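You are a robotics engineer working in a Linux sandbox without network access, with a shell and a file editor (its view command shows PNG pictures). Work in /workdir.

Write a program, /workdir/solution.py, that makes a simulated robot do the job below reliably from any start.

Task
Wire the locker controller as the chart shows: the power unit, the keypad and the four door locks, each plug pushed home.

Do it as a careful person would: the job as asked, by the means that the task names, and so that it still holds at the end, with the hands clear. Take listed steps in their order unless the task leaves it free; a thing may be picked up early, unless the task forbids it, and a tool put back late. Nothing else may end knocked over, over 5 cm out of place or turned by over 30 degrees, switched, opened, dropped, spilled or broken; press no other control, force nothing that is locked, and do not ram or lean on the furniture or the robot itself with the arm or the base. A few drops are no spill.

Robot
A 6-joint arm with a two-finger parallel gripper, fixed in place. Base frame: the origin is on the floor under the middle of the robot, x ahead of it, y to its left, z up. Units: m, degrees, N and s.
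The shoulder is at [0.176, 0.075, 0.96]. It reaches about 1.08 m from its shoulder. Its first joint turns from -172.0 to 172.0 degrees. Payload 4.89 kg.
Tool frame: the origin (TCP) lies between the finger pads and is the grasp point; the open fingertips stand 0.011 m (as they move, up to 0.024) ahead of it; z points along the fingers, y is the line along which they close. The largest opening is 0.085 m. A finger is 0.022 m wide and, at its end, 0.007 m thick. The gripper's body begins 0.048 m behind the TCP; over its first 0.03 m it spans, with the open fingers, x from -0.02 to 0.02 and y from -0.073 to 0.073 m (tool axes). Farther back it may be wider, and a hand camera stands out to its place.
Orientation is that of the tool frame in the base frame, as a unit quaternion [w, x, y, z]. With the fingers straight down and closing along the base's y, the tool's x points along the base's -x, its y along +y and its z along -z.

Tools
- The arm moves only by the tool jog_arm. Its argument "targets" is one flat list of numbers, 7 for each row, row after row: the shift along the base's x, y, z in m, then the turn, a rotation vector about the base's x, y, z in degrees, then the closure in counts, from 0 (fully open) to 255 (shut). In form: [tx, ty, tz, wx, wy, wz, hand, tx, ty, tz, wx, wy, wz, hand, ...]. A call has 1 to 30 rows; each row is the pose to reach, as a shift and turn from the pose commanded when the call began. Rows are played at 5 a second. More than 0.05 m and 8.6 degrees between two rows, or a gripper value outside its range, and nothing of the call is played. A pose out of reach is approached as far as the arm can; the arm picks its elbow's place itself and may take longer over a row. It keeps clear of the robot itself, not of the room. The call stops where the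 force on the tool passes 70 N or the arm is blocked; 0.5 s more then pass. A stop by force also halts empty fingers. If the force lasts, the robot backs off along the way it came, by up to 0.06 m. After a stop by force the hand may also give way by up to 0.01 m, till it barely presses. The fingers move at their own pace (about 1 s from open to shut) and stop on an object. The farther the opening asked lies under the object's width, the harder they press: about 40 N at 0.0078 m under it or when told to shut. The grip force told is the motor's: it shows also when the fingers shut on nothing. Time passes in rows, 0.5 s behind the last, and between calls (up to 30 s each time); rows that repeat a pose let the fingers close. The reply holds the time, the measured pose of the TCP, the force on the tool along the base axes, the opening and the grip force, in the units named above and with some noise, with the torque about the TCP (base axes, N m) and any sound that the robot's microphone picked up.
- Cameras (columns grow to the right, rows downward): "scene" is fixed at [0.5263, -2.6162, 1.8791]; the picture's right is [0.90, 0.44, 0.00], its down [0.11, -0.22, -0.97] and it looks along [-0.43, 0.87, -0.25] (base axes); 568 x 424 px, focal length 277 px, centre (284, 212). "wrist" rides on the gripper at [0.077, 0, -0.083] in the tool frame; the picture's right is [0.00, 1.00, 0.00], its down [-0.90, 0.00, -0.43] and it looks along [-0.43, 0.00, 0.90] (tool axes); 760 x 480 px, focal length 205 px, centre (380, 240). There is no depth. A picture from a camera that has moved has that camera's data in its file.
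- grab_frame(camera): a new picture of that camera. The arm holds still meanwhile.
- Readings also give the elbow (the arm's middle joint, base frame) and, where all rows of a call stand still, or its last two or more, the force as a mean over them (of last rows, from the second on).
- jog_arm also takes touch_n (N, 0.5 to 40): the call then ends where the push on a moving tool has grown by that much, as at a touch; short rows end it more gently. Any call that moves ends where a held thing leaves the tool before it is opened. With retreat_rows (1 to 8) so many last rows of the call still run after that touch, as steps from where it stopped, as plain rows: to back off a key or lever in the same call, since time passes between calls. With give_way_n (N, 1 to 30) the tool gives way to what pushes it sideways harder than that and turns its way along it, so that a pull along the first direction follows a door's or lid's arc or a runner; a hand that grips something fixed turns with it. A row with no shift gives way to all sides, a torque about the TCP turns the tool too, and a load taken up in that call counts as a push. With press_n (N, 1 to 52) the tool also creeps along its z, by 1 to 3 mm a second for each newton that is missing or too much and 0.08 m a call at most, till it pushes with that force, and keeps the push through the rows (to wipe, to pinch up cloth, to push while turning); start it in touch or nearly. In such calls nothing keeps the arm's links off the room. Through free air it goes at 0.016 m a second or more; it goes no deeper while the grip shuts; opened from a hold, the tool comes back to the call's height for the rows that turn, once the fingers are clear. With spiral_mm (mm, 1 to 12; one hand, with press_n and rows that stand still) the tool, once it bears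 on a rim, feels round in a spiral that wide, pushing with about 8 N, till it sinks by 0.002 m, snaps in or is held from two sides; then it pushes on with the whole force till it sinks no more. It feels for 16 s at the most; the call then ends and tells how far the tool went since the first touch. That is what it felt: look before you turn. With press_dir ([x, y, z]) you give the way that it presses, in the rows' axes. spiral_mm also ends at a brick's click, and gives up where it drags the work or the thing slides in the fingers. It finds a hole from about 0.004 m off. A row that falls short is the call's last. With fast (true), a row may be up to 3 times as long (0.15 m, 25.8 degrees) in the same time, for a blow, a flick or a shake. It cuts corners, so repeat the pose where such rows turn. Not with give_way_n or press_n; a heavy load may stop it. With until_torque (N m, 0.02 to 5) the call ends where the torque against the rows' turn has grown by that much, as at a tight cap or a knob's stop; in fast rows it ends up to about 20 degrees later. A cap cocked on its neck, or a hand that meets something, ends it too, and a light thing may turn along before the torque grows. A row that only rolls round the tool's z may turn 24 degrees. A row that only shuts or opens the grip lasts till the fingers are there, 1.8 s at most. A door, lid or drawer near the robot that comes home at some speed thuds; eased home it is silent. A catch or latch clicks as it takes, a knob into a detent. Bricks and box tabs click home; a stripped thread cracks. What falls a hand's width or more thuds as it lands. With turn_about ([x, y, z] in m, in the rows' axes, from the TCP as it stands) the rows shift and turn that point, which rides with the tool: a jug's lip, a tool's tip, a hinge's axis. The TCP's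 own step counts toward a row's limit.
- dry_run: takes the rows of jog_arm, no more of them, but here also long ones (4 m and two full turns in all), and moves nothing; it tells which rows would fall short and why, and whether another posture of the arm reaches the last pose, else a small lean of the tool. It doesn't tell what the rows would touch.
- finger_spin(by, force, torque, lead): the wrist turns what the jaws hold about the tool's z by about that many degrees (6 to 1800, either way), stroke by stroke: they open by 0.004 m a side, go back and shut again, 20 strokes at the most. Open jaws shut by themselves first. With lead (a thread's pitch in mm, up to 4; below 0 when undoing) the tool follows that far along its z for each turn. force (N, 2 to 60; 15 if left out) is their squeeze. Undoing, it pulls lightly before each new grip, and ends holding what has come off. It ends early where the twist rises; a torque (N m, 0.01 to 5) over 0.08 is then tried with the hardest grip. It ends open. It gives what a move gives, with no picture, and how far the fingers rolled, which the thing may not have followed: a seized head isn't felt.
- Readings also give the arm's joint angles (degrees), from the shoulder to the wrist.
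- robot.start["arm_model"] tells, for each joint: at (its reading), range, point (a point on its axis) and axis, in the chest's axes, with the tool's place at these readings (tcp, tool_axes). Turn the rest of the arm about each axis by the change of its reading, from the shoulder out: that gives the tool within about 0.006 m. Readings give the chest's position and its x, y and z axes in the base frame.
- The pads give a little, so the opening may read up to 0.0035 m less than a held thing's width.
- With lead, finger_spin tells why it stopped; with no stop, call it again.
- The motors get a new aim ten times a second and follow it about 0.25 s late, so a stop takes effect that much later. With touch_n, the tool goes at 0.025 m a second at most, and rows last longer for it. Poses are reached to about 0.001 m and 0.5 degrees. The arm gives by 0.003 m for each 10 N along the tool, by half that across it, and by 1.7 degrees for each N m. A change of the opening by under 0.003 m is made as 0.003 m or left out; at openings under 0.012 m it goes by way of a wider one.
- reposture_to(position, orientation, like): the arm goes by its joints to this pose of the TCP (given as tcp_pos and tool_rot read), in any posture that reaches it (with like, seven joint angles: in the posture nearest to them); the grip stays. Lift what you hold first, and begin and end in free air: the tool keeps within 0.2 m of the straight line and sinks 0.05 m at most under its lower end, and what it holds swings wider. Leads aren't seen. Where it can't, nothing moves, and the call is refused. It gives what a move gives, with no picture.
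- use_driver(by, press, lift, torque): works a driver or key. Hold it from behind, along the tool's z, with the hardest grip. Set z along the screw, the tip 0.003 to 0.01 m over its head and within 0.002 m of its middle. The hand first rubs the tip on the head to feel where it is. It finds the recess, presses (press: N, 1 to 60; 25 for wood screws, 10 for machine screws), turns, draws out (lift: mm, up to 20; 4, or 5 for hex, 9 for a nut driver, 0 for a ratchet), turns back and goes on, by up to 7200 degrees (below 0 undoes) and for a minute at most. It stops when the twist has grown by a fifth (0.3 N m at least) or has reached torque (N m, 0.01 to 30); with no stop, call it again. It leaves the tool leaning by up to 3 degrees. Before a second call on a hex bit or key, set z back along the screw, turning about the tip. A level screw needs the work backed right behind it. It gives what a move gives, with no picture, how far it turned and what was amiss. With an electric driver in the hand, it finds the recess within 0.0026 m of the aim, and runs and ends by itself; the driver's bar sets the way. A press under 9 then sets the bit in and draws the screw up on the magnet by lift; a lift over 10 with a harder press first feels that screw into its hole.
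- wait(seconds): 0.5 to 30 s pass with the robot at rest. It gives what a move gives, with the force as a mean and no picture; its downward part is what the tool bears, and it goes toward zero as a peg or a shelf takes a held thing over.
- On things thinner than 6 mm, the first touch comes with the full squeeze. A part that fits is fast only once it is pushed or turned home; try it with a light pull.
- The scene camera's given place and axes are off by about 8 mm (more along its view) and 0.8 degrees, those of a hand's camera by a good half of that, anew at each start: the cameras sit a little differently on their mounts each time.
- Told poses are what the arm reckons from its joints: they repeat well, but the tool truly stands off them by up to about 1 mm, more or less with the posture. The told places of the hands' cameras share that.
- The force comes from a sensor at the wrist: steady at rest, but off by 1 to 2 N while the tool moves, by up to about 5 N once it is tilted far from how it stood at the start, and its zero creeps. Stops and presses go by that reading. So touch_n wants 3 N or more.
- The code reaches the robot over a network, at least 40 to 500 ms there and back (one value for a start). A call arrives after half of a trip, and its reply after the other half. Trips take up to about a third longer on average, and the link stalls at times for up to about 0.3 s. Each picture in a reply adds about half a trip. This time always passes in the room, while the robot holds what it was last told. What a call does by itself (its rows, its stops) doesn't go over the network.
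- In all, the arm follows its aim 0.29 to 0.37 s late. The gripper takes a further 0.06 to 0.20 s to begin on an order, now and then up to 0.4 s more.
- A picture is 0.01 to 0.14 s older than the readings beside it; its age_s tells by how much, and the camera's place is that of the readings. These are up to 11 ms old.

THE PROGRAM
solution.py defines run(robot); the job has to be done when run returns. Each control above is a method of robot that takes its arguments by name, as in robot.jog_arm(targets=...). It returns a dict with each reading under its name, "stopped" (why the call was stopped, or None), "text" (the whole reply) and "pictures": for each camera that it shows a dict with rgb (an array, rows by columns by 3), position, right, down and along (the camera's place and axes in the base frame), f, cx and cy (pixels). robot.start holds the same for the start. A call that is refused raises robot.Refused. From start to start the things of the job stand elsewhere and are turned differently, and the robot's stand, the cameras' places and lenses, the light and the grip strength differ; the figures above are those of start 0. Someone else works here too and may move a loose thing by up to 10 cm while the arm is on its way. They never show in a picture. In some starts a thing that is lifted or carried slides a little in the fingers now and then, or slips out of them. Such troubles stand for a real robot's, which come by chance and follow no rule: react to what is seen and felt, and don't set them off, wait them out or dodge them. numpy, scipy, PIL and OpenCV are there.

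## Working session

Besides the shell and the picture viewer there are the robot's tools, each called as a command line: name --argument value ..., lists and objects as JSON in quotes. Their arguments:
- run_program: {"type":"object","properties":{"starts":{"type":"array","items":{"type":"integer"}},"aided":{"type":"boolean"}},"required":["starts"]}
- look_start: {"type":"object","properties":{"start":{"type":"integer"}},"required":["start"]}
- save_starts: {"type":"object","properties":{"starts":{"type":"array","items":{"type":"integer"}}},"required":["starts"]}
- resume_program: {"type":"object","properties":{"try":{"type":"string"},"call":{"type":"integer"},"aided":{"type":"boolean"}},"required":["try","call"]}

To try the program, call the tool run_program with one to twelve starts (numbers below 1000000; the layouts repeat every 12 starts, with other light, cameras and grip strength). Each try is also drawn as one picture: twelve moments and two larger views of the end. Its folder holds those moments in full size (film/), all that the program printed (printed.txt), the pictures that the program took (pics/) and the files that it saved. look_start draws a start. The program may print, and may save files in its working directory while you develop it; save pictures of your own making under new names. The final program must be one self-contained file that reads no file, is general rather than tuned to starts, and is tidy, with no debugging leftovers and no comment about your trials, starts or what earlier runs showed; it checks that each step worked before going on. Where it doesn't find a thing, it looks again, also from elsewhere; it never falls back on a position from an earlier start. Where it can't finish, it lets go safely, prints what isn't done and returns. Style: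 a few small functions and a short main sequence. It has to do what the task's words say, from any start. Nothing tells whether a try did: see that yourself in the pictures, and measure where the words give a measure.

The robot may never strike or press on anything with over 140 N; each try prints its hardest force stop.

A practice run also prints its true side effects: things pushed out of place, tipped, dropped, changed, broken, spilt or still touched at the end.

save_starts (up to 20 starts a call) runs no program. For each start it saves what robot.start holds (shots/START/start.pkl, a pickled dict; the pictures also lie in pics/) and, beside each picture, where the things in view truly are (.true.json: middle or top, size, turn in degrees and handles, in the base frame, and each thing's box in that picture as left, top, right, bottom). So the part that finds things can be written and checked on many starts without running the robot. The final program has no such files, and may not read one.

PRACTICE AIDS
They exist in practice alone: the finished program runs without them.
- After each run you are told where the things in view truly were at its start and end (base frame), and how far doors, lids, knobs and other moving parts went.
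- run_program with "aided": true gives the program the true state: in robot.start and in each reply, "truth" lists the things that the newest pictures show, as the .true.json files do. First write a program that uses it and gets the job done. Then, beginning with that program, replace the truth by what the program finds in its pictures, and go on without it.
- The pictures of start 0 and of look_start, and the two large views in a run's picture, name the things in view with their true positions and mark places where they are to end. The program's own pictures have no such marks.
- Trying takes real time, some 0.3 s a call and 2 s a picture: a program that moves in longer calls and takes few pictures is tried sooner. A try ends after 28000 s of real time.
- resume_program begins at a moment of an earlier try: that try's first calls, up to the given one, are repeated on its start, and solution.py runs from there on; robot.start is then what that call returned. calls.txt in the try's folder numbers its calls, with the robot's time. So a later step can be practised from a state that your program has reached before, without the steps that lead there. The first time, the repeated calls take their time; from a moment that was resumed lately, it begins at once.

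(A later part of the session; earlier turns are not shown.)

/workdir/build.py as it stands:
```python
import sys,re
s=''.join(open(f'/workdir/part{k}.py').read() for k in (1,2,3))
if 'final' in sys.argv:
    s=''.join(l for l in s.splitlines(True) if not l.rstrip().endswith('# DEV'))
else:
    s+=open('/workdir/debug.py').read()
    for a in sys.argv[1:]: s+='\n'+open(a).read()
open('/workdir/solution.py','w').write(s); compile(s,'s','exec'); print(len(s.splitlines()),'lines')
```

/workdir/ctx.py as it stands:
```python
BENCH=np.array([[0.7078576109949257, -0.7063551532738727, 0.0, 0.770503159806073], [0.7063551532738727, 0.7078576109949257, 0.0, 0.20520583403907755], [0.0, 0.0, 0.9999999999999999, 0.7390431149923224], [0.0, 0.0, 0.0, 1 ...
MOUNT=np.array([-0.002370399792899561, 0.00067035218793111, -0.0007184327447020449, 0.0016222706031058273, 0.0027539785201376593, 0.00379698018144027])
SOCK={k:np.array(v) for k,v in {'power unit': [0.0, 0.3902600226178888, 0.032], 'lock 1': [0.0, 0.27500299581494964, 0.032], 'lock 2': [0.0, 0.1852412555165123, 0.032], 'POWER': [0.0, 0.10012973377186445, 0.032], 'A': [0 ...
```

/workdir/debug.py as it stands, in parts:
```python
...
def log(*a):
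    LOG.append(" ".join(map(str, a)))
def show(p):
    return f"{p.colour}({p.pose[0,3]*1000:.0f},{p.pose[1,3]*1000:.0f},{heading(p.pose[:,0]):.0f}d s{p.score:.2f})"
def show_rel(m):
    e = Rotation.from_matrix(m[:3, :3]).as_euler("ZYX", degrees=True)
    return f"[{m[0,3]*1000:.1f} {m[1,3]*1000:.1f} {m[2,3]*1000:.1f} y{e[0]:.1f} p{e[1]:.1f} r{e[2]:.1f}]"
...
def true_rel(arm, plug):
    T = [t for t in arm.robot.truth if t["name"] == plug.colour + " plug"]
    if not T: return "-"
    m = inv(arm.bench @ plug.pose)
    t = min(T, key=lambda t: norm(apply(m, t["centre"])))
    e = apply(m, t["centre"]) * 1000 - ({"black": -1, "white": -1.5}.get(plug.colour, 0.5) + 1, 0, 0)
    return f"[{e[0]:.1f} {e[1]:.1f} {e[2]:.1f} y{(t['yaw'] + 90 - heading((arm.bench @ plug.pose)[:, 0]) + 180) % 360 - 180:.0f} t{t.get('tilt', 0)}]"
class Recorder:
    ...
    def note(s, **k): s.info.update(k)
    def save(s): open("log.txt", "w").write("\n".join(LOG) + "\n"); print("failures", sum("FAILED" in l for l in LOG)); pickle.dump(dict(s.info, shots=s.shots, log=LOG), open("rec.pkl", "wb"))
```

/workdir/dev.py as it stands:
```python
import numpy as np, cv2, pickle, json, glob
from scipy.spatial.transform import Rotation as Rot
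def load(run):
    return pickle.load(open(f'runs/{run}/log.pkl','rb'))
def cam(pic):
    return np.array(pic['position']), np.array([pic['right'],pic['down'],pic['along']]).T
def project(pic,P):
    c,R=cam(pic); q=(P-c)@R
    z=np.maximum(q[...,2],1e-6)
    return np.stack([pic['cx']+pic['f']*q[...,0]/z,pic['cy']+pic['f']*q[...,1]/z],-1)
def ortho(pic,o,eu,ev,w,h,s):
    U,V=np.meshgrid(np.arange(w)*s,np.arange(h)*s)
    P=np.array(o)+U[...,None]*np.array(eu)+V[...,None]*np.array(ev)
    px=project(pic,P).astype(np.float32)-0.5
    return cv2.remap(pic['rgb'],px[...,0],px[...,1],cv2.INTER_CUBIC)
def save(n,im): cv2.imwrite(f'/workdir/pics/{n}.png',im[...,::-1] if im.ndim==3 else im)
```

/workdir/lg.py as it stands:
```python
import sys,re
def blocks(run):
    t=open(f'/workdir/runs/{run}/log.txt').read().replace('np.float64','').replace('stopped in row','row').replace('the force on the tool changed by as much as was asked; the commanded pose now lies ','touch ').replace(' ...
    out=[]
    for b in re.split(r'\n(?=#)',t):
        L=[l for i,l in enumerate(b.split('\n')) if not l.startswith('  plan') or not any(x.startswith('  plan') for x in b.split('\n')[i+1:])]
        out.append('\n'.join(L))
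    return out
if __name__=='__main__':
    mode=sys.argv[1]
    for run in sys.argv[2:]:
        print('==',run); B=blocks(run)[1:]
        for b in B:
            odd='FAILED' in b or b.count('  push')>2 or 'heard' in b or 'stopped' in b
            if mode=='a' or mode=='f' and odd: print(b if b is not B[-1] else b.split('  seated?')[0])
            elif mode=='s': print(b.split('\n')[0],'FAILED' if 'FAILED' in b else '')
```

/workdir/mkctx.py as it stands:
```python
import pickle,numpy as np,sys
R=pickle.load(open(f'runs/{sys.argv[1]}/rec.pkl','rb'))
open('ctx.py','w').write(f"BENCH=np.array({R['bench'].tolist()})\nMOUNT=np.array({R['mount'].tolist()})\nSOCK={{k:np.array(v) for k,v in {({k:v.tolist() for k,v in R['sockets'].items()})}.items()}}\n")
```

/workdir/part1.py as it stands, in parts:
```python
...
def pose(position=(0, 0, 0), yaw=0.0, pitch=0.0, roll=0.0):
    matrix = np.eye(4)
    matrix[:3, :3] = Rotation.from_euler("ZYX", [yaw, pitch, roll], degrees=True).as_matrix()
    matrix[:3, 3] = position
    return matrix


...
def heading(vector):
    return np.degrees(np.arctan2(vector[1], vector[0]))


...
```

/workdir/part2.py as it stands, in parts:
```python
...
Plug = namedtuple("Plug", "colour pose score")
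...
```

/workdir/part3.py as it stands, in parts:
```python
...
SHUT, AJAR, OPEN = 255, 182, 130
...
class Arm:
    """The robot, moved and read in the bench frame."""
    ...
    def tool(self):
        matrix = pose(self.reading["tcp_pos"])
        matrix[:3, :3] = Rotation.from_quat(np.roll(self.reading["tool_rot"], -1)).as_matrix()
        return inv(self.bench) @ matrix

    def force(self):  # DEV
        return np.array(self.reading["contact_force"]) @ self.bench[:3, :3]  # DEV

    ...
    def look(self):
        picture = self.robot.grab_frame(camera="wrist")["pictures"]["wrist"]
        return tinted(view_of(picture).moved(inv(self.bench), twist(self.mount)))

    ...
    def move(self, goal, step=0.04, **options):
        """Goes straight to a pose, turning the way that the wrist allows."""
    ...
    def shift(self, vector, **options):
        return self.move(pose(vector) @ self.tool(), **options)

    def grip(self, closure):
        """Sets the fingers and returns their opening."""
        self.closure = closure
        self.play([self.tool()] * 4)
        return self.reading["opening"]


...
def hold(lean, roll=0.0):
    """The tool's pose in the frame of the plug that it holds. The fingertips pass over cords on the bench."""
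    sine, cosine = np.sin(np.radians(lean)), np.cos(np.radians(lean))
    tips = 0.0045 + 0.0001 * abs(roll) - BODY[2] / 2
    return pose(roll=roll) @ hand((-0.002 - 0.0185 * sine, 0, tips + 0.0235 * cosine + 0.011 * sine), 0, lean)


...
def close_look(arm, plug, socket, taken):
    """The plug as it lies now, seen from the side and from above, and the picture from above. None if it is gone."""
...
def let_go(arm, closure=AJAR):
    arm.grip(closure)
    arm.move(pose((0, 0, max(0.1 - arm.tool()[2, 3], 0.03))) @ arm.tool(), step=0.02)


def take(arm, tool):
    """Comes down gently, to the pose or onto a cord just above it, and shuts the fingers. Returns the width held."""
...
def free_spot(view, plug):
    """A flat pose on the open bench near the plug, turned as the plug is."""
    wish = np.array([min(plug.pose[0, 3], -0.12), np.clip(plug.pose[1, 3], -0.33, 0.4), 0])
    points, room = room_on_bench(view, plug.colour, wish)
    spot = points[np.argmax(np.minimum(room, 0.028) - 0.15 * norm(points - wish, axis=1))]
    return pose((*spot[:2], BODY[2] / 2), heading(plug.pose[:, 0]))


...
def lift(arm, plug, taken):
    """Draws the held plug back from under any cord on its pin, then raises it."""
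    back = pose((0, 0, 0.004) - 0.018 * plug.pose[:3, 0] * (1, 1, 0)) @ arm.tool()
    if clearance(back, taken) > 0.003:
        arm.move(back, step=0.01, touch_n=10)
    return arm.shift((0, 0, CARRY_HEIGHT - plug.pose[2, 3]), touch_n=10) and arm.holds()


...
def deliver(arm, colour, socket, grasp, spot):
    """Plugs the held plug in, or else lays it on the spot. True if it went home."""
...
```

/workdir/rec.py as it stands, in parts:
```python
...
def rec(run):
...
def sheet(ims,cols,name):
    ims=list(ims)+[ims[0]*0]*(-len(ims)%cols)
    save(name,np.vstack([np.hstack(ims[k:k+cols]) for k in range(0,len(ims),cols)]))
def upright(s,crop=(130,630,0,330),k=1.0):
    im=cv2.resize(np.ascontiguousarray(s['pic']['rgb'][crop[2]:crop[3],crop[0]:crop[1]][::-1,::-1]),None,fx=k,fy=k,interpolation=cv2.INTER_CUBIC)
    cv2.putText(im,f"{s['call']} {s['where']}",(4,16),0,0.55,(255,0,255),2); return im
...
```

run_program --starts '[24,25,26,27,28,29,30,31,32,33,34,35]' --aided true

```text
start 24: the program ran to its end; ended at 798 s after 414 calls; force stops 0; side effects: none; picture: runs/018_start24/film.png
truly, at the start (base frame, m): black lead middle [0.532, 0.328, 0.743]; black plug middle [0.657, 0.19, 0.747], turned -137.0 degrees; white lead middle [0.9, -0.049, 0.743]; white plug middle [0.747, 0.056, 0.747], turned 55.0 degrees; red lead middle [0.49, 0.295, 0.743]; red plug middle [0.624, 0.164, 0.747], turned -137.0 degrees; yellow lead middle [0.639, 0.191, 0.743]; yellow plug middle [0.483, 0.295, 0.747], turned 56.0 degrees; yellow plug middle [0.794, 0.085, 0.747], turned -124.0 degrees; green lead middle [0.755, -0.088, 0.745]; green plug middle [0.641, 0.061, 0.747], turned 34.0 degrees; green plug middle [0.852, -0.249, 0.747], turned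 -146.0 degrees; blue lead middle [0.85, -0.154, 0.743]; blue plug middle [0.994, -0.273, 0.747], turned -129.0 degrees
truly, at the end (base frame, m): black lead middle [0.58, 0.29, 0.76]; black plug middle [0.52, 0.435, 0.772], turned -45.0 degrees; black plug middle [0.725, 0.23, 0.772], turned -46.0 degrees; white lead middle [0.923, -0.057, 0.759]; white plug middle [0.867, 0.088, 0.772], turned -44.0 degrees; white plug middle [1.07, -0.116, 0.772], turned -49.0 degrees; red lead middle [0.637, 0.21, 0.756]; red plug middle [0.603, 0.355, 0.772], turned -44.0 degrees; red plug middle [0.783, 0.175, 0.772], turned -46.0 degrees; yellow lead middle [0.695, 0.149, 0.754]; yellow plug middle [0.666, 0.292, 0.772], turned -44.0 degrees; yellow plug middle [0.84, 0.118, 0.772], turned -45.0 degrees; green lead middle [0.784, 0.059, 0.758]; green plug middle [0.755, 0.203, 0.772], turned -45.0 degrees; green plug middle [0.928, 0.03, 0.772], turned -45.0 degrees; blue lead middle [0.846, 0.001, 0.759]
failures 1
All twelve plugs are home.

start 25: the program ran to its end; ended at 1100 s after 574 calls; force stops 0; side effects: none; picture: runs/018_start25/film.png
truly, at the start (base frame, m): black lead middle [0.568, 0.297, 0.743]; black plug middle [0.422, 0.412, 0.747], turned 51.0 degrees; black plug middle [0.712, 0.18, 0.747], turned -129.0 degrees; white lead middle [0.89, -0.011, 0.743]; white plug middle [0.787, 0.143, 0.747], turned 33.0 degrees; red lead middle [0.484, 0.278, 0.743]; red plug middle [0.361, 0.421, 0.747], turned 41.0 degrees; red plug middle [0.605, 0.135, 0.747], turned -139.0 degrees; yellow lead middle [0.491, 0.154, 0.743]; yellow plug middle [0.361, 0.289, 0.747], turned 44.0 degrees; green lead middle [0.876, -0.078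, 0.743]; green plug middle [0.771, 0.077, 0.747], turned 34.0 degrees; green plug middle [0.979, -0.235, 0.747], turned -146.0 degrees; blue plug middle [0.799, -0.012, 0.747], turned 38.0 degrees
truly, at the end (base frame, m): black lead middle [0.58, 0.29, 0.761]; black plug middle [0.52, 0.435, 0.772], turned -45.0 degrees; black plug middle [0.725, 0.23, 0.772], turned -45.0 degrees; white lead middle [0.924, -0.057, 0.759]; white plug middle [0.867, 0.088, 0.772], turned -44.0 degrees; white plug middle [1.071, -0.116, 0.772], turned -48.0 degrees; red lead middle [0.638, 0.209, 0.758]; red plug middle [0.603, 0.355, 0.772], turned -45.0 degrees; red plug middle [0.783, 0.175, 0.772], turned -45.0 degrees; yellow lead middle [0.695, 0.147, 0.758]; yellow plug middle [0.667, 0.291, 0.772], turned -44.0 degrees; yellow plug middle [0.84, 0.118, 0.772], turned -45.0 degrees; green lead middle [0.784, 0.059, 0.754]; green plug middle [0.755, 0.203, 0.772], turned -45.0 degrees; green plug middle [0.928, 0.03, 0.772], turned -46.0 degrees; blue lead middle [0.846, 0.003, 0.755]
failures 5
All twelve plugs are home.

start 26: the program ran to its end; ended at 782 s after 394 calls; force stops 0; side effects: none; picture: runs/018_start26/film.png
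truly, at the start (base frame, m): black lead middle [0.645, 0.34, 0.743]; black plug middle [0.52, 0.477, 0.747], turned 42.0 degrees; black plug middle [0.768, 0.201, 0.747], turned -138.0 degrees; white plug middle [1.066, -0.141, 0.747], turned -130.0 degrees; red lead middle [0.513, 0.277, 0.743]; red plug middle [0.377, 0.407, 0.747], turned 46.0 degrees; yellow lead middle [0.422, 0.33, 0.743]; yellow plug middle [0.301, 0.474, 0.747], turned 43.0 degrees; yellow plug middle [0.558, 0.2, 0.747], turned -137.0 degrees
truly, at the end (base frame, m): black lead middle [0.58, 0.36, 0.761]; black plug middle [0.52, 0.506, 0.772], turned -45.0 degrees; black plug middle [0.725, 0.301, 0.772], turned -45.0 degrees; white lead middle [0.926, 0.014, 0.761]; white plug middle [0.867, 0.159, 0.772], turned -45.0 degrees; white plug middle [1.071, -0.046, 0.772], turned -46.0 degrees; red lead middle [0.695, 0.218, 0.757]; red plug middle [0.666, 0.362, 0.772], turned -45.0 degrees; red plug middle [0.839, 0.189, 0.772], turned -47.0 degrees; yellow lead middle [0.636, 0.279, 0.759]; yellow plug middle [0.602, 0.425, 0.772], turned -44.0 degrees; yellow plug middle [0.783, 0.246, 0.772], turned -45.0 degrees; green lead middle [0.781, 0.127, 0.755]; green plug middle [0.755, 0.274, 0.772], turned -45.0 degrees; green plug middle [0.927, 0.1, 0.772], turned -46.0 degrees; blue lead middle [0.845, 0.071, 0.76]
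failures 0
All twelve plugs are home.

start 27: the program ran to its end; ended at 2718 s after 1110 calls; force stops 0; side effects: none; picture: runs/018_start27/film.png
truly, at the start (base frame, m): black lead middle [0.607, 0.348, 0.743]; black plug middle [0.498, 0.497, 0.747], turned 36.0 degrees; black plug middle [0.715, 0.196, 0.747], turned -144.0 degrees; white lead middle [0.858, 0.116, 0.743]; white plug middle [0.728, 0.248, 0.747], turned 44.0 degrees; red lead middle [0.536, 0.273, 0.743]; red plug middle [0.426, 0.425, 0.747], turned 35.0 degrees; yellow lead middle [0.465, 0.325, 0.743]; yellow plug middle [0.373, 0.488, 0.747], turned 31.0 degrees; yellow plug middle [0.566, 0.167, 0.747], turned -149.0 degrees; green plug middle [0.799, 0.12, 0.747], turned 35.0 degrees
truly, at the end (base frame, m): black lead middle [0.58, 0.36, 0.76]; black plug middle [0.52, 0.506, 0.772], turned -44.0 degrees; black plug middle [0.725, 0.301, 0.772], turned -46.0 degrees; white lead middle [0.924, 0.014, 0.759]; white plug middle [0.867, 0.159, 0.772], turned -45.0 degrees; white plug middle [1.07, -0.046, 0.772], turned -49.0 degrees; red lead middle [0.695, 0.218, 0.758]; red plug middle [0.667, 0.362, 0.772], turned -44.0 degrees; red plug middle [0.84, 0.189, 0.772], turned -46.0 degrees; yellow lead middle [0.637, 0.28, 0.756]; yellow plug middle [0.603, 0.426, 0.772], turned -44.0 degrees; yellow plug middle [0.782, 0.245, 0.772], turned -45.0 degrees; green lead middle [0.804, 0.007, 0.762]; green plug middle [0.691, 0.072, 0.748], turned 165.0 degrees; green plug middle [0.928, 0.101, 0.772], turned -46.0 degrees; blue lead middle [0.847, 0.072, 0.756]
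failures 14
Not done: no plug is home in A.

start 28: the program ran to its end; ended at 1126 s after 613 calls; force stops 0; side effects: none; picture: runs/018_start28/film.png
truly, at the start (base frame, m): black lead middle [0.603, 0.325, 0.743]; black plug middle [0.467, 0.452, 0.747], turned 47.0 degrees; black plug middle [0.737, 0.197, 0.747], turned -133.0 degrees; white lead middle [0.917, -0.001, 0.743]; white plug middle [0.781, 0.126, 0.747], turned 46.0 degrees; white plug middle [1.051, -0.13, 0.747], turned -134.0 degrees; red lead middle [0.561, 0.221, 0.743]; red plug middle [0.399, 0.317, 0.747], turned 59.0 degrees; red plug middle [0.72, 0.123, 0.747], turned -121.0 degrees; yellow lead middle [0.406, 0.292, 0.743]; yellow plug middle [0.519, 0.142, 0.747], turned -145.0 degrees; green lead middle [0.806, 0.059, 0.743]; green plug middle [0.663, 0.18, 0.747], turned 50.0 degrees; green plug middle [0.949, -0.062, 0.747], turned -128.0 degrees; blue lead middle [0.883, -0.155, 0.743]; blue plug middle [0.733, -0.042, 0.747], turned 53.0 degrees
truly, at the end (base frame, m): black lead middle [0.544, 0.325, 0.761]; black plug middle [0.485, 0.471, 0.772], turned -45.0 degrees; black plug middle [0.69, 0.266, 0.772], turned -46.0 degrees; white lead middle [0.891, -0.023, 0.763]; white plug middle [0.831, 0.124, 0.772], turned -44.0 degrees; white plug middle [1.036, -0.081, 0.772], turned -45.0 degrees; red lead middle [0.661, 0.183, 0.756]; red plug middle [0.631, 0.327, 0.772], turned -44.0 degrees; red plug middle [0.804, 0.154, 0.772], turned -45.0 degrees; yellow lead middle [0.601, 0.245, 0.759]; yellow plug middle [0.567, 0.391, 0.772], turned -44.0 degrees; yellow plug middle [0.748, 0.21, 0.772], turned -45.0 degrees; green lead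 middle [0.75, 0.094, 0.754]; green plug middle [0.719, 0.238, 0.772], turned -44.0 degrees; green plug middle [0.893, 0.065, 0.772], turned -45.0 degrees; blue lead middle [0.809, 0.036, 0.758]
failures 7
All twelve plugs are home.

start 29: the program ran to its end; ended at 816 s after 386 calls; force stops 0; side effects: none; picture: runs/018_start29/film.png
truly, at the start (base frame, m): black lead middle [0.577, 0.275, 0.743]; black plug middle [0.434, 0.392, 0.747], turned 50.0 degrees; black plug middle [0.72, 0.155, 0.747], turned -130.0 degrees; white lead middle [0.784, 0.062, 0.743]; white plug middle [0.63, 0.16, 0.747], turned 62.0 degrees; white plug middle [0.934, -0.045, 0.747], turned -125.0 degrees; red lead middle [0.418, 0.283, 0.743]; red plug middle [0.555, 0.156, 0.747], turned -133.0 degrees; yellow lead middle [0.393, 0.217, 0.743]; yellow plug middle [0.267, 0.356, 0.747], turned 42.0 degrees; yellow plug middle [0.517, 0.077, 0.747], turned -138.0 degrees; green lead middle [0.857, -0.027, 0.743]; green plug middle [0.7, 0.067, 0.747], turned 65.0 degrees; green plug middle [1.012, -0.128, 0.747], turned -122.0 degrees; blue lead middle [0.663, -0.018, 0.743]; blue plug middle [0.539, 0.123, 0.747], turned 41.0 degrees
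truly, at the end (base frame, m): black lead middle [0.509, 0.361, 0.76]; black plug middle [0.45, 0.506, 0.772], turned -45.0 degrees; black plug middle [0.654, 0.301, 0.772], turned -46.0 degrees; white lead middle [0.854, 0.013, 0.759]; white plug middle [0.796, 0.159, 0.772], turned -44.0 degrees; white plug middle [1.0, -0.046, 0.772], turned -48.0 degrees; red lead middle [0.567, 0.281, 0.756]; red plug middle [0.532, 0.426, 0.772], turned -45.0 degrees; red plug middle [0.712, 0.246, 0.772], turned -46.0 degrees; yellow lead middle [0.624, 0.217, 0.759]; yellow plug middle [0.596, 0.362, 0.772], turned -45.0 degrees; yellow plug middle [0.769, 0.189, 0.772], turned -45.0 degrees; green lead middle [0.776, 0.072, 0.756]; green plug middle [0.741, 0.217, 0.772], turned -45.0 degrees; green plug middle [0.921, 0.037, 0.772], turned -45.0 degrees; blue lead middle [0.713, 0.13, 0.757]
failures 0
All twelve plugs are home.

start 30: the program ran to its end; ended at 1012 s after 475 calls; force stops 0; side effects: none; picture: runs/018_start30/film.png
truly, at the start (base frame, m): black lead middle [0.554, 0.382, 0.743]; black plug middle [0.705, 0.274, 0.747], turned -125.0 degrees; white lead middle [0.785, 0.089, 0.743]; white plug middle [0.669, 0.233, 0.747], turned 38.0 degrees; red lead middle [0.474, 0.288, 0.743]; red plug middle [0.609, 0.158, 0.747], turned -133.0 degrees; yellow lead middle [0.394, 0.293, 0.743]; yellow plug middle [0.524, 0.158, 0.747], turned -136.0 degrees; green lead middle [0.77, 0.043, 0.743]; green plug middle [0.651, 0.188, 0.747], turned 39.0 degrees; green plug middle [0.886, -0.104, 0.747], turned -141.0 degrees; blue lead middle [0.866, -0.059, 0.743]; blue plug middle [0.707, 0.04, 0.747], turned 58.0 degrees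; blue plug middle [1.024, -0.16, 0.747], turned -122.0 degrees
truly, at the end (base frame, m): black lead middle [0.544, 0.396, 0.76]; black plug middle [0.485, 0.541, 0.772], turned -45.0 degrees; black plug middle [0.69, 0.337, 0.772], turned -46.0 degrees; white lead middle [0.891, 0.049, 0.76]; white plug middle [0.831, 0.194, 0.772], turned -44.0 degrees; white plug middle [1.036, -0.01, 0.772], turned -46.0 degrees; red lead middle [0.661, 0.253, 0.756]; red plug middle [0.631, 0.398, 0.772], turned -45.0 degrees; red plug middle [0.804, 0.224, 0.772], turned -45.0 degrees; yellow lead middle [0.602, 0.315, 0.759]; yellow plug middle [0.568, 0.461, 0.772], turned -44.0 degrees; yellow plug middle [0.748, 0.281, 0.772], turned -45.0 degrees; green lead middle [0.749, 0.165, 0.755]; green plug middle [0.72, 0.309, 0.772], turned -44.0 degrees; green plug middle [0.893, 0.136, 0.772], turned -45.0 degrees; blue lead middle [0.81, 0.107, 0.759]
failures 2
All twelve plugs are home.

start 31: the program ran to its end; ended at 743 s after 386 calls; force stops 0; side effects: none; picture: runs/018_start31/film.png
truly, at the start (base frame, m): black lead middle [0.544, 0.385, 0.743]; black plug middle [0.428, 0.529, 0.747], turned 38.0 degrees; red lead middle [0.532, 0.27, 0.743]; red plug middle [0.381, 0.383, 0.747], turned 53.0 degrees; red plug middle [0.68, 0.156, 0.747], turned -127.0 degrees; yellow lead middle [0.466, 0.391, 0.744]; yellow plug middle [0.3, 0.477, 0.747], turned 62.0 degrees; green plug middle [0.74, 0.121, 0.747], turned 43.0 degrees
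truly, at the end (base frame, m): black lead middle [0.58, 0.36, 0.76]; black plug middle [0.52, 0.506, 0.772], turned -44.0 degrees; black plug middle [0.725, 0.301, 0.772], turned -45.0 degrees; white lead middle [0.929, 0.015, 0.755]; white plug middle [0.867, 0.159, 0.772], turned -45.0 degrees; white plug middle [1.071, -0.046, 0.772], turned -46.0 degrees; red lead middle [0.695, 0.217, 0.759]; red plug middle [0.666, 0.362, 0.772], turned -45.0 degrees; red plug middle [0.84, 0.189, 0.772], turned -46.0 degrees; yellow lead middle [0.638, 0.281, 0.756]; yellow plug middle [0.603, 0.426, 0.772], turned -45.0 degrees; yellow plug middle [0.783, 0.246, 0.772], turned -45.0 degrees; green lead middle [0.784, 0.129, 0.757]; green plug middle [0.755, 0.274, 0.772], turned -45.0 degrees; green plug middle [0.928, 0.101, 0.772], turned -45.0 degrees; blue lead middle [0.846, 0.072, 0.756]
failures 0
All twelve plugs are home.

start 32: the program ran to its end; ended at 770 s after 407 calls; force stops 0; side effects: none; picture: runs/018_start32/film.png
truly, at the start (base frame, m): black lead middle [0.819, -0.229, 0.743]; black plug middle [0.942, -0.089, 0.747], turned -42.0 degrees; black plug middle [0.694, -0.366, 0.747], turned 138.0 degrees; white lead middle [0.411, -0.606, 0.743]; white plug middle [0.568, -0.508, 0.747], turned -58.0 degrees; red lead middle [0.72, -0.298, 0.743]; red plug middle [0.846, -0.158, 0.747], turned -42.0 degrees; red plug middle [0.592, -0.435, 0.747], turned 138.0 degrees; yellow lead middle [0.734, -0.114, 0.743]; yellow plug middle [0.871, 0.014, 0.747], turned -47.0 degrees; yellow plug middle [0.596, -0.24, 0.747], turned 133.0 degrees; green lead middle [0.39, -0.474, 0.744]; green plug middle [0.477, -0.307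, 0.747], turned -25.0 degrees; green plug middle [0.272, -0.617, 0.747], turned 133.0 degrees; blue lead middle [0.373, -0.436, 0.743]; blue plug middle [0.538, -0.347, 0.747], turned -60.0 degrees
truly, at the end (base frame, m): black lead middle [0.749, -0.262, 0.76]; black plug middle [0.894, -0.202, 0.772], turned -135.0 degrees; black plug middle [0.69, -0.407, 0.772], turned -136.0 degrees; white lead middle [0.402, -0.608, 0.761]; white plug middle [0.548, -0.549, 0.772], turned -134.0 degrees; white plug middle [0.343, -0.753, 0.772], turned -135.0 degrees; red lead middle [0.607, -0.377, 0.756]; red plug middle [0.751, -0.349, 0.772], turned -135.0 degrees; red plug middle [0.578, -0.521, 0.772], turned -136.0 degrees; yellow lead middle [0.669, -0.319, 0.759]; yellow plug middle [0.815, -0.285, 0.772], turned -135.0 degrees; yellow plug middle [0.634, -0.465, 0.771], turned -135.0 degrees; green lead middle [0.461, -0.528, 0.757]; green plug middle [0.606, -0.493, 0.772], turned -135.0 degrees; green plug middle [0.426, -0.673, 0.772], turned -136.0 degrees; blue lead middle [0.519, -0.465, 0.757]
failures 0
All twelve plugs are home.

start 33: the program ran to its end; ended at 831 s after 440 calls; force stops 0; side effects: none; picture: runs/018_start33/film.png
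truly, at the start (base frame, m): black lead middle [0.542, 0.259, 0.744]; black plug middle [0.684, 0.139, 0.747], turned -129.0 degrees; white lead middle [0.879, -0.041, 0.745]; white plug middle [0.726, 0.072, 0.747], turned 49.0 degrees; white plug middle [1.006, -0.171, 0.747], turned -131.0 degrees; red lead middle [0.582, 0.206, 0.743]; red plug middle [0.674, 0.044, 0.747], turned -150.0 degrees; yellow lead middle [0.444, 0.239, 0.743]; yellow plug middle [0.592, 0.124, 0.747], turned -128.0 degrees; green lead middle [0.886, -0.132, 0.743]; green plug middle [0.802, 0.035, 0.747], turned 26.0 degrees; green plug middle [0.968, -0.301, 0.747], turned -154.0 degrees; blue lead middle [0.771, -0.098, 0.743]; blue plug middle [0.622, 0.015, 0.747], turned 53.0 degrees; blue plug middle [0.919, -0.213, 0.748], turned -128.0 degrees
truly, at the end (base frame, m): black lead middle [0.545, 0.253, 0.762]; black plug middle [0.485, 0.4, 0.772], turned -44.0 degrees; black plug middle [0.69, 0.195, 0.772], turned -45.0 degrees; white lead middle [0.889, -0.092, 0.759]; white plug middle [0.831, 0.053, 0.772], turned -44.0 degrees; white plug middle [1.036, -0.152, 0.772], turned -45.0 degrees; red lead middle [0.661, 0.112, 0.755]; red plug middle [0.631, 0.256, 0.772], turned -45.0 degrees; red plug middle [0.804, 0.083, 0.772], turned -45.0 degrees; yellow lead middle [0.601, 0.174, 0.759]; yellow plug middle [0.567, 0.319, 0.772], turned -45.0 degrees; yellow plug middle [0.748, 0.14, 0.772], turned -45.0 degrees; green lead middle [0.813, -0.035, 0.756]; green plug middle [0.776, 0.111, 0.772], turned -45.0 degrees; green plug middle [0.956, -0.07, 0.772], turned -45.0 degrees; blue lead middle [0.747, 0.023, 0.76]
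failures 3
All twelve plugs are home.

start 34: the program ran to its end; ended at 809 s after 418 calls; force stops 0; side effects: none; picture: runs/018_start34/film.png
truly, at the start (base frame, m): black lead middle [0.549, 0.37, 0.743]; black plug middle [0.42, 0.503, 0.747], turned 44.0 degrees; black plug middle [0.677, 0.235, 0.747], turned -136.0 degrees; red lead middle [0.492, 0.305, 0.743]; red plug middle [0.359, 0.438, 0.747], turned 45.0 degrees; yellow lead middle [0.401, 0.214, 0.743]; yellow plug middle [0.271, 0.35, 0.747], turned 43.0 degrees; yellow plug middle [0.528, 0.077, 0.747], turned -137.0 degrees
truly, at the end (base frame, m): black lead middle [0.545, 0.325, 0.76]; black plug middle [0.485, 0.471, 0.772], turned -44.0 degrees; black plug middle [0.69, 0.266, 0.772], turned -45.0 degrees; white lead middle [0.891, -0.021, 0.759]; white plug middle [0.831, 0.124, 0.772], turned -44.0 degrees; white plug middle [1.036, -0.081, 0.772], turned -46.0 degrees; red lead middle [0.663, 0.184, 0.753]; red plug middle [0.631, 0.327, 0.772], turned -45.0 degrees; red plug middle [0.804, 0.154, 0.772], turned -46.0 degrees; yellow lead middle [0.601, 0.244, 0.759]; yellow plug middle [0.567, 0.391, 0.772], turned -45.0 degrees; yellow plug middle [0.746, 0.209, 0.772], turned -45.0 degrees; green lead middle [0.811, 0.055, 0.758]; green plug middle [0.775, 0.181, 0.772], turned -46.0 degrees; green plug middle [0.956, 0.002, 0.772], turned -46.0 degrees; blue lead middle [0.748, 0.094, 0.756]
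failures 1
All twelve plugs are home.

start 35: the program ran to its end; ended at 778 s after 393 calls; force stops 0; side effects: none; picture: runs/018_start35/film.png
truly, at the start (base frame, m): black lead middle [0.602, 0.292, 0.743]; black plug middle [0.466, 0.419, 0.747], turned 47.0 degrees; black plug middle [0.737, 0.165, 0.747], turned -133.0 degrees; white lead middle [0.79, 0.043, 0.743]; white plug middle [0.651, 0.165, 0.747], turned 48.0 degrees; white plug middle [0.928, -0.081, 0.747], turned -132.0 degrees; red lead middle [0.427, 0.344, 0.743]; red plug middle [0.326, 0.503, 0.747], turned 32.0 degrees; red plug middle [0.526, 0.186, 0.747], turned -148.0 degrees; yellow lead middle [0.446, 0.148, 0.743]; yellow plug middle [0.316, 0.283, 0.747], turned 44.0 degrees; yellow plug middle [0.574, 0.011, 0.747], turned -136.0 degrees; green lead middle [0.909, -0.073, 0.743]; green plug middle [0.754, 0.032, 0.747], turned 57.0 degrees; blue lead middle [0.808, -0.145, 0.743]; blue plug middle [0.671, -0.016, 0.747], turned 46.0 degrees
truly, at the end (base frame, m): black lead middle [0.509, 0.36, 0.761]; black plug middle [0.449, 0.506, 0.772], turned -45.0 degrees; black plug middle [0.654, 0.301, 0.772], turned -46.0 degrees; white lead middle [0.856, 0.014, 0.759]; white plug middle [0.796, 0.159, 0.771], turned -44.0 degrees; white plug middle [1.001, -0.046, 0.772], turned -45.0 degrees; red lead middle [0.567, 0.281, 0.757]; red plug middle [0.532, 0.426, 0.772], turned -45.0 degrees; red plug middle [0.712, 0.246, 0.772], turned -45.0 degrees; yellow lead middle [0.624, 0.217, 0.76]; yellow plug middle [0.596, 0.362, 0.772], turned -45.0 degrees; yellow plug middle [0.769, 0.189, 0.772], turned -45.0 degrees; green lead middle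 [0.776, 0.071, 0.756]; green plug middle [0.741, 0.217, 0.772], turned -45.0 degrees; green plug middle [0.921, 0.037, 0.772], turned -45.0 degrees; blue lead middle [0.713, 0.13, 0.757]
failures 0
All twelve plugs are home.
```

```bash
cd /workdir && export OMP_NUM_THREADS=1 && python3 lg.py f 018_start27 | grep -v "^order\|  look\|  take\|lifted" | cut -c1-150 | awk '/  push/{n++; if(n<=2) print; next} {n=0; print}' | head -130
```

```text
== 018_start27
# keypad white(-55,-311,-91d s1.01) call 45 of 12
  both white(-55,-310,-91d s0.84) [-55.1 -310.4 0.0 y-91.2] 0.0 truth [0.2 0.4 0.0 y0 t90]
  plan 3.4 [-15.3 -1.9 21.7 y-5.2 p-45.8 r7.2]
  width 0.016 [ 3.1 -1.3 -0.1]
  standoff -1 0.016 truth [1.2 0.1 1.8 y-1 t90] [  0.79  -63.419]
  push [-6.5 -0.6 -1.1 y-1.0 p0.4 r-0.6] [-2.1  1.   0.8] 
  push [-8.7 -0.3 0.3 y-1.0 p0.5 r-0.6] [-1.5 -0.4  1. ] 
  put down at [-98.0 -306.4 7.5 y-91.2]
  FAILED
# A green(-84,-57,53d s0.82) call 235 of 7
  both green(-85,-57,56d s0.46) [-84.6 -56.5 0.0 y55.8] 0.0 truth [0.4 0.3 1.0 y-90 t90]
  plan 0.0 [-5.2 0.0 22.1 y0.0 p-10.0 r0.0]
  width 0.0151 [-1.  -0.   0.2]
  standoff 0 0.0151 truth [0.0 -0.2 1.1 y-79 t90] [  0.575 -36.614]
  push [-12.2 -0.2 0.1 y-0.1 p0.3 r0.1] [-1.1  0.4 -0.2] 
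  push [-12.3 -0.1 -0.2 y-0.1 p0.3 r0.3] [-1.1 -0.6  0.3] 
  put down at [-120.0 -56.5 7.5 y55.8]
  FAILED
# A green(-119,-56,45d s0.79) call 291 of 7
  both green(-120,-56,45d s0.44) [-120.1 -56.1 0.0 y45.2] 0.0 truth [1.0 0.3 1.0 y-31 t90]
  plan 0.0 [-5.2 0.0 22.1 y0.0 p-10.0 r0.0]
  width 0.0151 [-0.2 -0.2  0.1]
  standoff 0 0.0151 truth [0.5 0.6 1.0 y57 t90] [  0.576 -36.714]
  push [-13.2 -0.0 -0.4 y-0.0 p0.6 r0.1] [-0.4 -0.4 -0.2] 
  push [-13.0 0.9 0.4 y0.0 p0.3 r0.4] [-0.1 -0.9 -0.8] 
  put down at [-128.0 -62.1 7.5 y45.2]
  FAILED
# A green(-123,-31,24d s0.75) call 430 of 4
  both green(-123,-31,25d s0.47) [-122.8 -30.7 0.0 y25.0] 0.0 truth [0.1 -0.1 1.0 y164 t90]
  plan 0.0 [-5.2 0.0 22.1 y0.0 p-10.0 r0.0]
  width 0.0148 [ 0.4 -0.8  0.2]
  standoff 0 0.0148 truth [1.3 0.4 1.8 y40 t90] [  0.574 -36.595]
  push [-13.3 0.2 -0.2 y-0.0 p0.7 r-0.0] [-1.4 -0.6  0.6] 
  push [-13.3 -0.1 0.4 y-0.1 p0.4 r-0.1] [-0.9 -0.2 -0.4] 
  put down at [-132.0 -36.7 7.5 y25.0]
  FAILED
# A green(-130,-31,28d s0.70) call 487 of 4
  both green(-129,-30,28d s0.45) [-129.1 -30.0 0.0 y27.6] 0.0 truth [0.0 -0.2 1.0 y164 t90]
  plan 0.0 [-5.2 0.0 22.1 y0.0 p-10.0 r0.0]
  width 0.0148 [-0.2 -0.6  0.2]
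  standoff 0 0.0148 truth [0.1 -0.0 0.6 y89 t90] [  0.574 -37.041]
  push [-12.2 0.4 0.7 y0.1 p0.6 r0.1] [-1.2 -0.9 -0.7] 
  push [-12.2 0.1 -0.0 y-0.0 p0.5 r0.2] [-1.1 -0.6 -0.6] 
  put down at [-140.0 -34.0 7.5 y27.6]
  FAILED
# A green(-139,-26,34d s0.72) call 624 of 1
  both green(-138,-26,35d s0.46) [-138.1 -25.9 0.0 y34.6] 0.0 truth [0.3 0.4 1.0 y157 t90]
  plan 0.0 [-5.2 0.0 22.1 y0.0 p-10.0 r0.0]
  width 0.0151 [ 0.3 -0.8  0.8]
  standoff 0 0.0151 truth [-0.0 0.4 1.1 y-12 t90] [  0.574 -36.993]
  push [-12.7 0.2 0.2 y-0.0 p0.4 r0.0] [-1.1 -0.4 -0.2] 
  push [-12.7 -0.0 -0.1 y-0.0 p0.5 r0.2] [-0.7 -0.1 -0.4] 
  put down at [-146.0 -31.9 7.5 y34.6]
  FAILED
# A green(-145,-28,35d s0.74) call 673 of 1
  both green(-145,-28,35d s0.46) [-145.2 -28.4 0.0 y35.0] 0.0 truth [0.1 0.2 1.0 y162 t90]
  plan 0.0 [-5.2 0.0 22.1 y0.0 p-10.0 r0.0]
  width 0.0148 [ 0.2 -0.4 -0.2]
  standoff 0 0.0151 truth [0.7 0.1 1.1 y50 t90] [  0.575 -36.715]
  push [-12.7 -0.4 0.5 y-0.1 p0.7 r0.3] [-1.9 -0.5 -0.6] 
  push [-12.6 0.3 -0.0 y0.4 p0.1 r0.4] [-0.8 -0.6 -0.7] 
  put down at [-152.0 -36.4 7.5 y35.0]
  FAILED
# A green(-152,-31,37d s0.74) call 728 of 1
  both green(-151,-31,37d s0.45) [-151.3 -31.0 0.0 y36.7] 0.0 truth [0.4 -0.3 1.0 y162 t90]
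  plan 0.0 [-5.2 0.0 22.1 y0.0 p-10.0 r0.0]
  width 0.0151 [-0.8 -0.2  0.4]
  standoff 0 0.0151 truth [0.2 -0.4 1.6 y-26 t90] [  0.572 -36.693]
  push [-12.4 0.4 0.0 y-0.1 p0.7 r0.3] [-0.8 -0.8  0.2] 
  push [-12.4 -0.1 0.2 y0.2 p0.4 r-0.0] [-0.7 -0.1  0. ] 
  put down at [-162.0 -35.0 7.5 y36.7]
  FAILED
# A green(-162,-28,41d s0.73) call 783 of 1
  both green(-161,-28,41d s0.45) [-161.0 -27.6 0.0 y41.5] 0.0 truth [-0.2 0.2 1.0 y158 t90]
  plan 0.0 [-5.2 0.0 22.1 y0.0 p-10.0 r0.0]
  width 0.0148 [ 0.1 -0.8  0.6]
  standoff 0 0.0151 truth [0.8 0.2 1.3 y93 t90] [  0.574 -36.836]
  push [-12.6 -0.1 0.7 y-0.0 p0.6 r0.1] [-0.8 -0.6  0. ] 
  push [-12.5 -0.0 -0.2 y-0.1 p0.6 r-0.0] [-0.3 -0.6 -0.4] 
  put down at [-168.0 -35.6 7.5 y41.5]
  FAILED
# A green(-167,-31,45d s0.74) call 838 of 1
  both green(-167,-30,43d s0.46) [-166.7 -30.2 0.0 y43.3] 0.0 truth [-0.4 0.0 1.0 y159 t90]
  plan 0.0 [-5.2 0.0 22.1 y0.0 p-10.0 r0.0]
  width 0.0151 [ 0.8 -1.   0.8]
  standoff 0 0.0151 truth [-0.2 -0.7 1.3 y-138 t90] [  0.573 -36.634]
  push [-12.3 -0.7 0.5 y-0.1 p0.3 r-0.2] [-0.7 -0.8 -0.3] 
  push [-12.4 0.8 -0.8 y0.2 p0.4 r0.1] [-0.2 -0.1  0.6] 
  put down at [-174.0 -38.2 7.5 y43.3]
  FAILED
# A green(-175,-33,46d s0.80) call 893 of 1
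  both green(-174,-32,47d s0.44) [-174.5 -32.0 0.0 y46.6] 0.0 truth [0.4 -0.3 1.0 y157 t90]
  plan 0.0 [-5.2 0.0 22.1 y0.0 p-10.0 r0.0]
  width 0.0148 [ 0.  -1.   0.9]
  standoff 0 0.0151 truth [0.8 0.3 0.8 y169 t90] [  0.573 -36.719]
  push [-12.7 0.1 -0.3 y-0.1 p0.1 r0.1] [-0.4 -0.8  0.7] 
  push [-12.8 -0.7 -0.5 y-0.1 p0.3 r-0.0] [-0.4 -2.   0. ] 
  put down at [-182.0 -38.0 7.5 y46.6]
  FAILED
# A green(-183,-32,49d s0.74) call 947 of 1
  both green(-182,-32,50d s0.45) [-181.8 -31.6 0.0 y50.1] 0.0 truth [0.4 0.1 1.0 y155 t90]
  plan 0.0 [-5.2 0.0 22.1 y0.0 p-10.0 r0.0]
  width 0.0151 [ 0.5 -0.6  0.7]
  standoff 0 0.0151 truth [0.2 -0.5 0.6 y-46 t90] [  0.574 -37.165]
  push [-12.7 0.2 0.7 y0.3 p0.3 r0.4] [-0.6 -0.9  0. ] 
  push [-12.6 0.1 0.3 y0.2 p0.5 r0.0] [-0.5 -0.8 -0.5] 
  put down at [-186.0 -41.6 7.5 y50.1]
  FAILED
# A green(-187,-38,51d s0.74) call 1004 of 1
  both green(-187,-37,51d s0.46) [-186.9 -37.2 0.0 y51.1] 0.0 truth [0.8 -0.7 1.0 y158 t90]
  plan 0.0 [-5.2 0.0 22.1 y0.0 p-10.0 r0.0]
  width 0.0151 [ 0.3 -0.8  1. ]
  standoff 0 0.0148 truth [1.1 0.1 0.8 y-7 t90] [  0.573 -36.741]
  push [-14.0 -0.2 0.1 y-0.2 p0.1 r0.4] [-0.2 -1.1 -0.3] 
  push [-14.2 -0.3 0.3 y-0.0 p0.9 r0.2] [-0.8 -0.8 -0.4] 
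  put down at [-194.0 -45.2 7.5 y51.1]
  FAILED
# A green(-194,-38,54d s0.76) call 1057 of 1
  both green(-193,-37,54d s0.45) [-193.1 -37.5 0.0 y54.3] 0.0 truth [0.5 0.1 1.0 y154 t90]
  plan 0.0 [-5.2 0.0 22.1 y0.0 p-10.0 r0.0]
  width 0.0151 [-0.5 -1.1  0.2]
  standoff 0 0.0148 truth [0.0 -0.2 0.9 y-132 t90] [  0.573 -37.088]
  push [-12.5 -0.5 -0.1 y0.1 p0.4 r0.0] [-1.6 -0.4  0.1] 
  push [-12.5 -0.1 0.0 y-0.0 p0.6 r0.1] [-1.6 -0.6  0. ] 
  put down at [-200.0 -45.5 7.5 y54.3]
  FAILED
```

```bash
cd /workdir && export OMP_NUM_THREADS=1 && python3 lg.py s 018_start27 | head -12; python3 lg.py a 018_start27 | grep -A12 "# lock 3" | cut -c1-150; python3 - <<'E'
from rec import *
R=rec('018_start27')
for s in R['shots']:
    if s['call']<245 and s['where']=='scan': print(s['call'],[show(p) for p in s['plugs'] if p.colour=='green'])
E
```

```text
== 018_start27
# keypad white(-55,-311,-91d s1.01) call 45 of 12 FAILED
# power unit black(-36,400,81d s0.76) call 98 of 12 
# lock 3 green(-153,-449,-99d s0.93) call 123 of 11 
# keypad white(-91,-352,-57d s1.10) call 150 of 10 
# POWER black(-101,83,-76d s0.75) call 178 of 9 
# KEYS white(-68,-85,68d s0.96) call 206 of 8 
# A green(-84,-57,53d s0.82) call 235 of 7 FAILED
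# A green(-119,-56,45d s0.79) call 291 of 7 FAILED
# lock 1 yellow(-132,480,76d s0.95) call 344 of 7 
# lock 2 red(-138,399,77d s1.05) call 372 of 6 
# C blue(-137,-117,67d s0.99) call 401 of 5 
# lock 3 green(-153,-449,-99d s0.93) call 123 of 11
  look ['green(-153,-448,-100d s0.90)'] ['green(-152,-448,-100d s0.81)']
  both green(-153,-449,-100d s0.81) [-152.6 -449.0 0.0 y-99.8] 0.0 truth [0.4 0.0 0.0 y-0 t90]
  plan 0.2 [-8.9 0.0 22.9 y0.0 p-22.0 r0.0]
  take [0.0 0.3 0.1 y0.0 p-0.1 r-0.0]
  width 0.016 [ 1.1 -0.8 -0.1]
  lifted 0.016
  standoff 0 0.016 truth [0.3 0.1 0.9 y0 t90] [  0.673 -52.785]
  push [0.8 -0.2 -0.1 y-0.0 p0.3 r0.3] [-1.  -0.7  0.4]  snap
  seated? [0.1 -0.5 0.0 y-0.2] 0.52 1.0 truth [0.9 0.1 0.5 y0 t90]
# keypad white(-91,-352,-57d s1.10) call 150 of 10
  look ['white(-91,-351,-58d s1.08)'] ['white(-91,-351,-58d s0.80)']
  both white(-91,-351,-58d s0.84) [-91.0 -351.1 0.0 y-57.7] 0.0 truth [0.3 -0.3 1.0 y-0 t90]
35 ['green(-90,-81,80d s90.00)', 'green(-152,-450,-100d s90.00)']
37 ['green(-90,-81,80d s90.00)', 'green(-152,-450,-100d s90.00)']
39 ['green(-90,-81,80d s90.00)']
41 ['green(-90,-81,80d s90.00)']
43 ['green(-90,-81,80d s90.00)', 'green(-152,-450,-100d s90.00)']
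45 ['green(-90,-81,80d s90.00)', 'green(-152,-450,-100d s90.00)']
94 ['green(-90,-83,78d s90.00)', 'green(-153,-450,-100d s90.00)']
96 ['green(-90,-83,78d s90.00)', 'green(-153,-450,-100d s90.00)']
98 ['green(-90,-83,78d s90.00)']
119 ['green(-90,-83,78d s90.00)']
121 ['green(-90,-83,78d s90.00)', 'green(-153,-450,-100d s90.00)']
123 ['green(-90,-83,78d s90.00)', 'green(-153,-450,-100d s90.00)']
146 ['green(-85,-57,-23d s96.00)', 'green(-12,-185,0d s90.00)']
148 ['green(-85,-57,-23d s96.00)', 'green(-12,-185,0d s90.00)']
150 ['green(-85,-57,-23d s96.00)', 'green(-12,-185,0d s90.00)']
174 ['green(-84,-56,12d s90.00)', 'green(-12,-185,0d s90.00)']
176 ['green(-84,-56,12d s90.00)', 'green(-12,-185,0d s90.00)']
178 ['green(-84,-56,12d s90.00)', 'green(-12,-185,0d s90.00)']
202 ['green(-84,-56,12d s90.00)', 'green(-12,-185,0d s90.00)']
204 ['green(-84,-56,12d s90.00)', 'green(-12,-185,0d s90.00)']
206 ['green(-84,-56,12d s90.00)', 'green(-12,-185,0d s90.00)']
231 ['green(-84,-55,-34d s90.00)', 'green(-12,-185,0d s90.00)']
233 ['green(-84,-55,-34d s90.00)', 'green(-12,-185,0d s90.00)']
235 ['green(-84,-55,-34d s90.00)', 'green(-12,-185,0d s90.00)']
```

```bash
cd /workdir && export OMP_NUM_THREADS=1 && python3 - <<'E'
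from rec import *
R=rec('018_start27'); S={s['call']:s for s in R['shots']}
print([ (s['call'],s['where'][:2]) for s in R['shots'] if 115<s['call']<300])
last=[s for s in R['shots'] if s['where']=='scan'][-1]
sheet([upright(S[k],(130,630,0,300),1.3) for k in (121,148,233)]+[upright(last,(130,630,0,300),1.3)],2,'v')
E
```

```text
[(117, 'ga'), (119, 'sc'), (121, 'sc'), (123, 'sc'), (126, 'cl'), (128, 'cl'), (139, 'in'), (144, 'ga'), (146, 'sc'), (148, 'sc'), (150, 'sc'), (153, 'cl'), (155, 'cl'), (167, 'in'), (172, 'ga'), (174, 'sc'), (176, 'sc'), (178, 'sc'), (181, 'cl'), (183, 'cl'), (194, 'in'), (200, 'ga'), (202, 'sc'), (204, 'sc'), (206, 'sc'), (209, 'cl'), (211, 'cl'), (224, 'in'), (229, 'ga'), (231, 'sc'), (233, 'sc'), (235, 'sc'), (238, 'cl'), (240, 'cl'), (251, 'in'), (287, 'sc'), (289, 'sc'), (291, 'sc'), (294, 'cl'), (296, 'cl')]
```

View /workdir/pics/v.png

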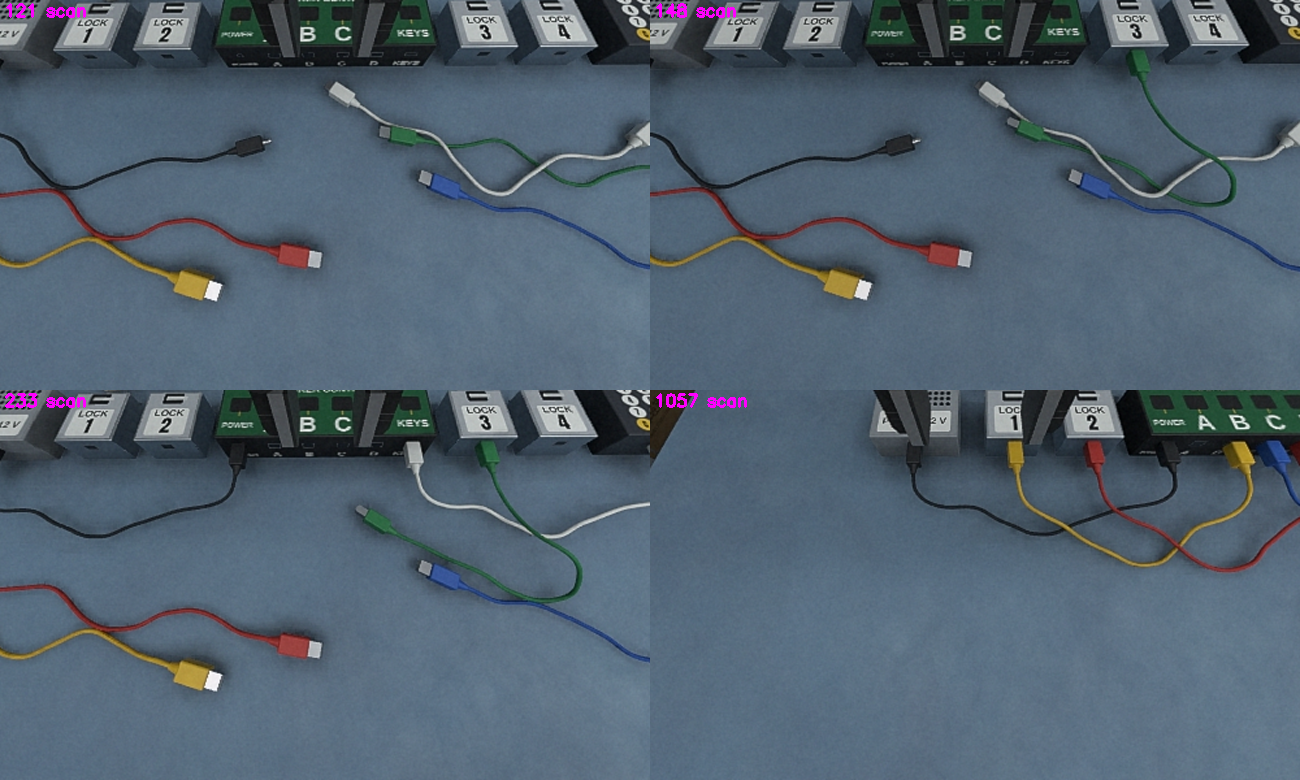

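```bash
cd /workdir && python3 mkctx.py 018_start27 && cat > x2.py <<'E'
SIGNS, OVER = (-1, -1, -1), 105
def run(robot):
    robot = Recorder(robot)
    arm = Arm(robot); arm.bench, arm.mount = BENCH, MOUNT
    def see(t):
        arm.look(); log("  ", t, arm.reading["opening"], arm.force().round(1), show_rel(arm.tool() @ inv(grasp)), "truth", true_rel(arm, Plug("green", spot, 1)), arm.reading.get("joint angles", arm.reading.get("joint_angles")))
    try:
        robot.note(bench=arm.bench, mount=arm.mount, sockets=SOCK)
        plug = Plug("green", pose((-0.0846, -0.0565, 0.0075), 55.8), 1)
        for sign in SIGNS + (None,):
            arm.closure = AJAR
            arm.move(pose((0, 0, 0.12)) @ plug.pose @ hold(10)); arm.look()
            plug, view = close_look(arm, plug, SOCK["A"], [])
            spot = free_spot(view, plug)
            grasp = hold(0)
            log("#", sign)
            w = take(arm, plug.pose @ grasp); see("taken")
            if w > 0.0156:
                lift(arm, plug, [])
                if deliver(arm, "green", SOCK["A"], grasp, spot): break
                arm.move(pose((0, 0, 0.12)) @ plug.pose @ hold(10))
                plug, view = close_look(arm, plug, SOCK["A"], [])
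                take(arm, plug.pose @ grasp)
            if sign is None: break
            spot = pose(spot[:3, 3], heading(spot[:3, 3] - inv(arm.bench)[:3, 3]) - 70 * sign)
            arm.shift((0, 0, 0.05))
            arm.move(pose((0, 0, 0.12)) @ spot @ grasp)
            arm.move(pose((0, 0, 0.18)) @ spot @ pose(roll=sign * OVER) @ grasp); see("over")
            on_edge = pose((0, 0, 0.016)) @ spot @ pose(roll=sign * 60)
            arm.move(pose((0, 0, 0.08)) @ on_edge @ grasp)
            arm.move(on_edge @ grasp); see("down")
            arm.grip(AJAR); see("loose")
            arm.move(arm.tool() @ pose((0, 0, -0.03)), step=0.004); see("back")
            let_go(arm)
            plug = plug._replace(pose=spot)
    finally:
        robot.save()
E
python3 build.py ctx.py x2.py
```

```text
1016 lines
```

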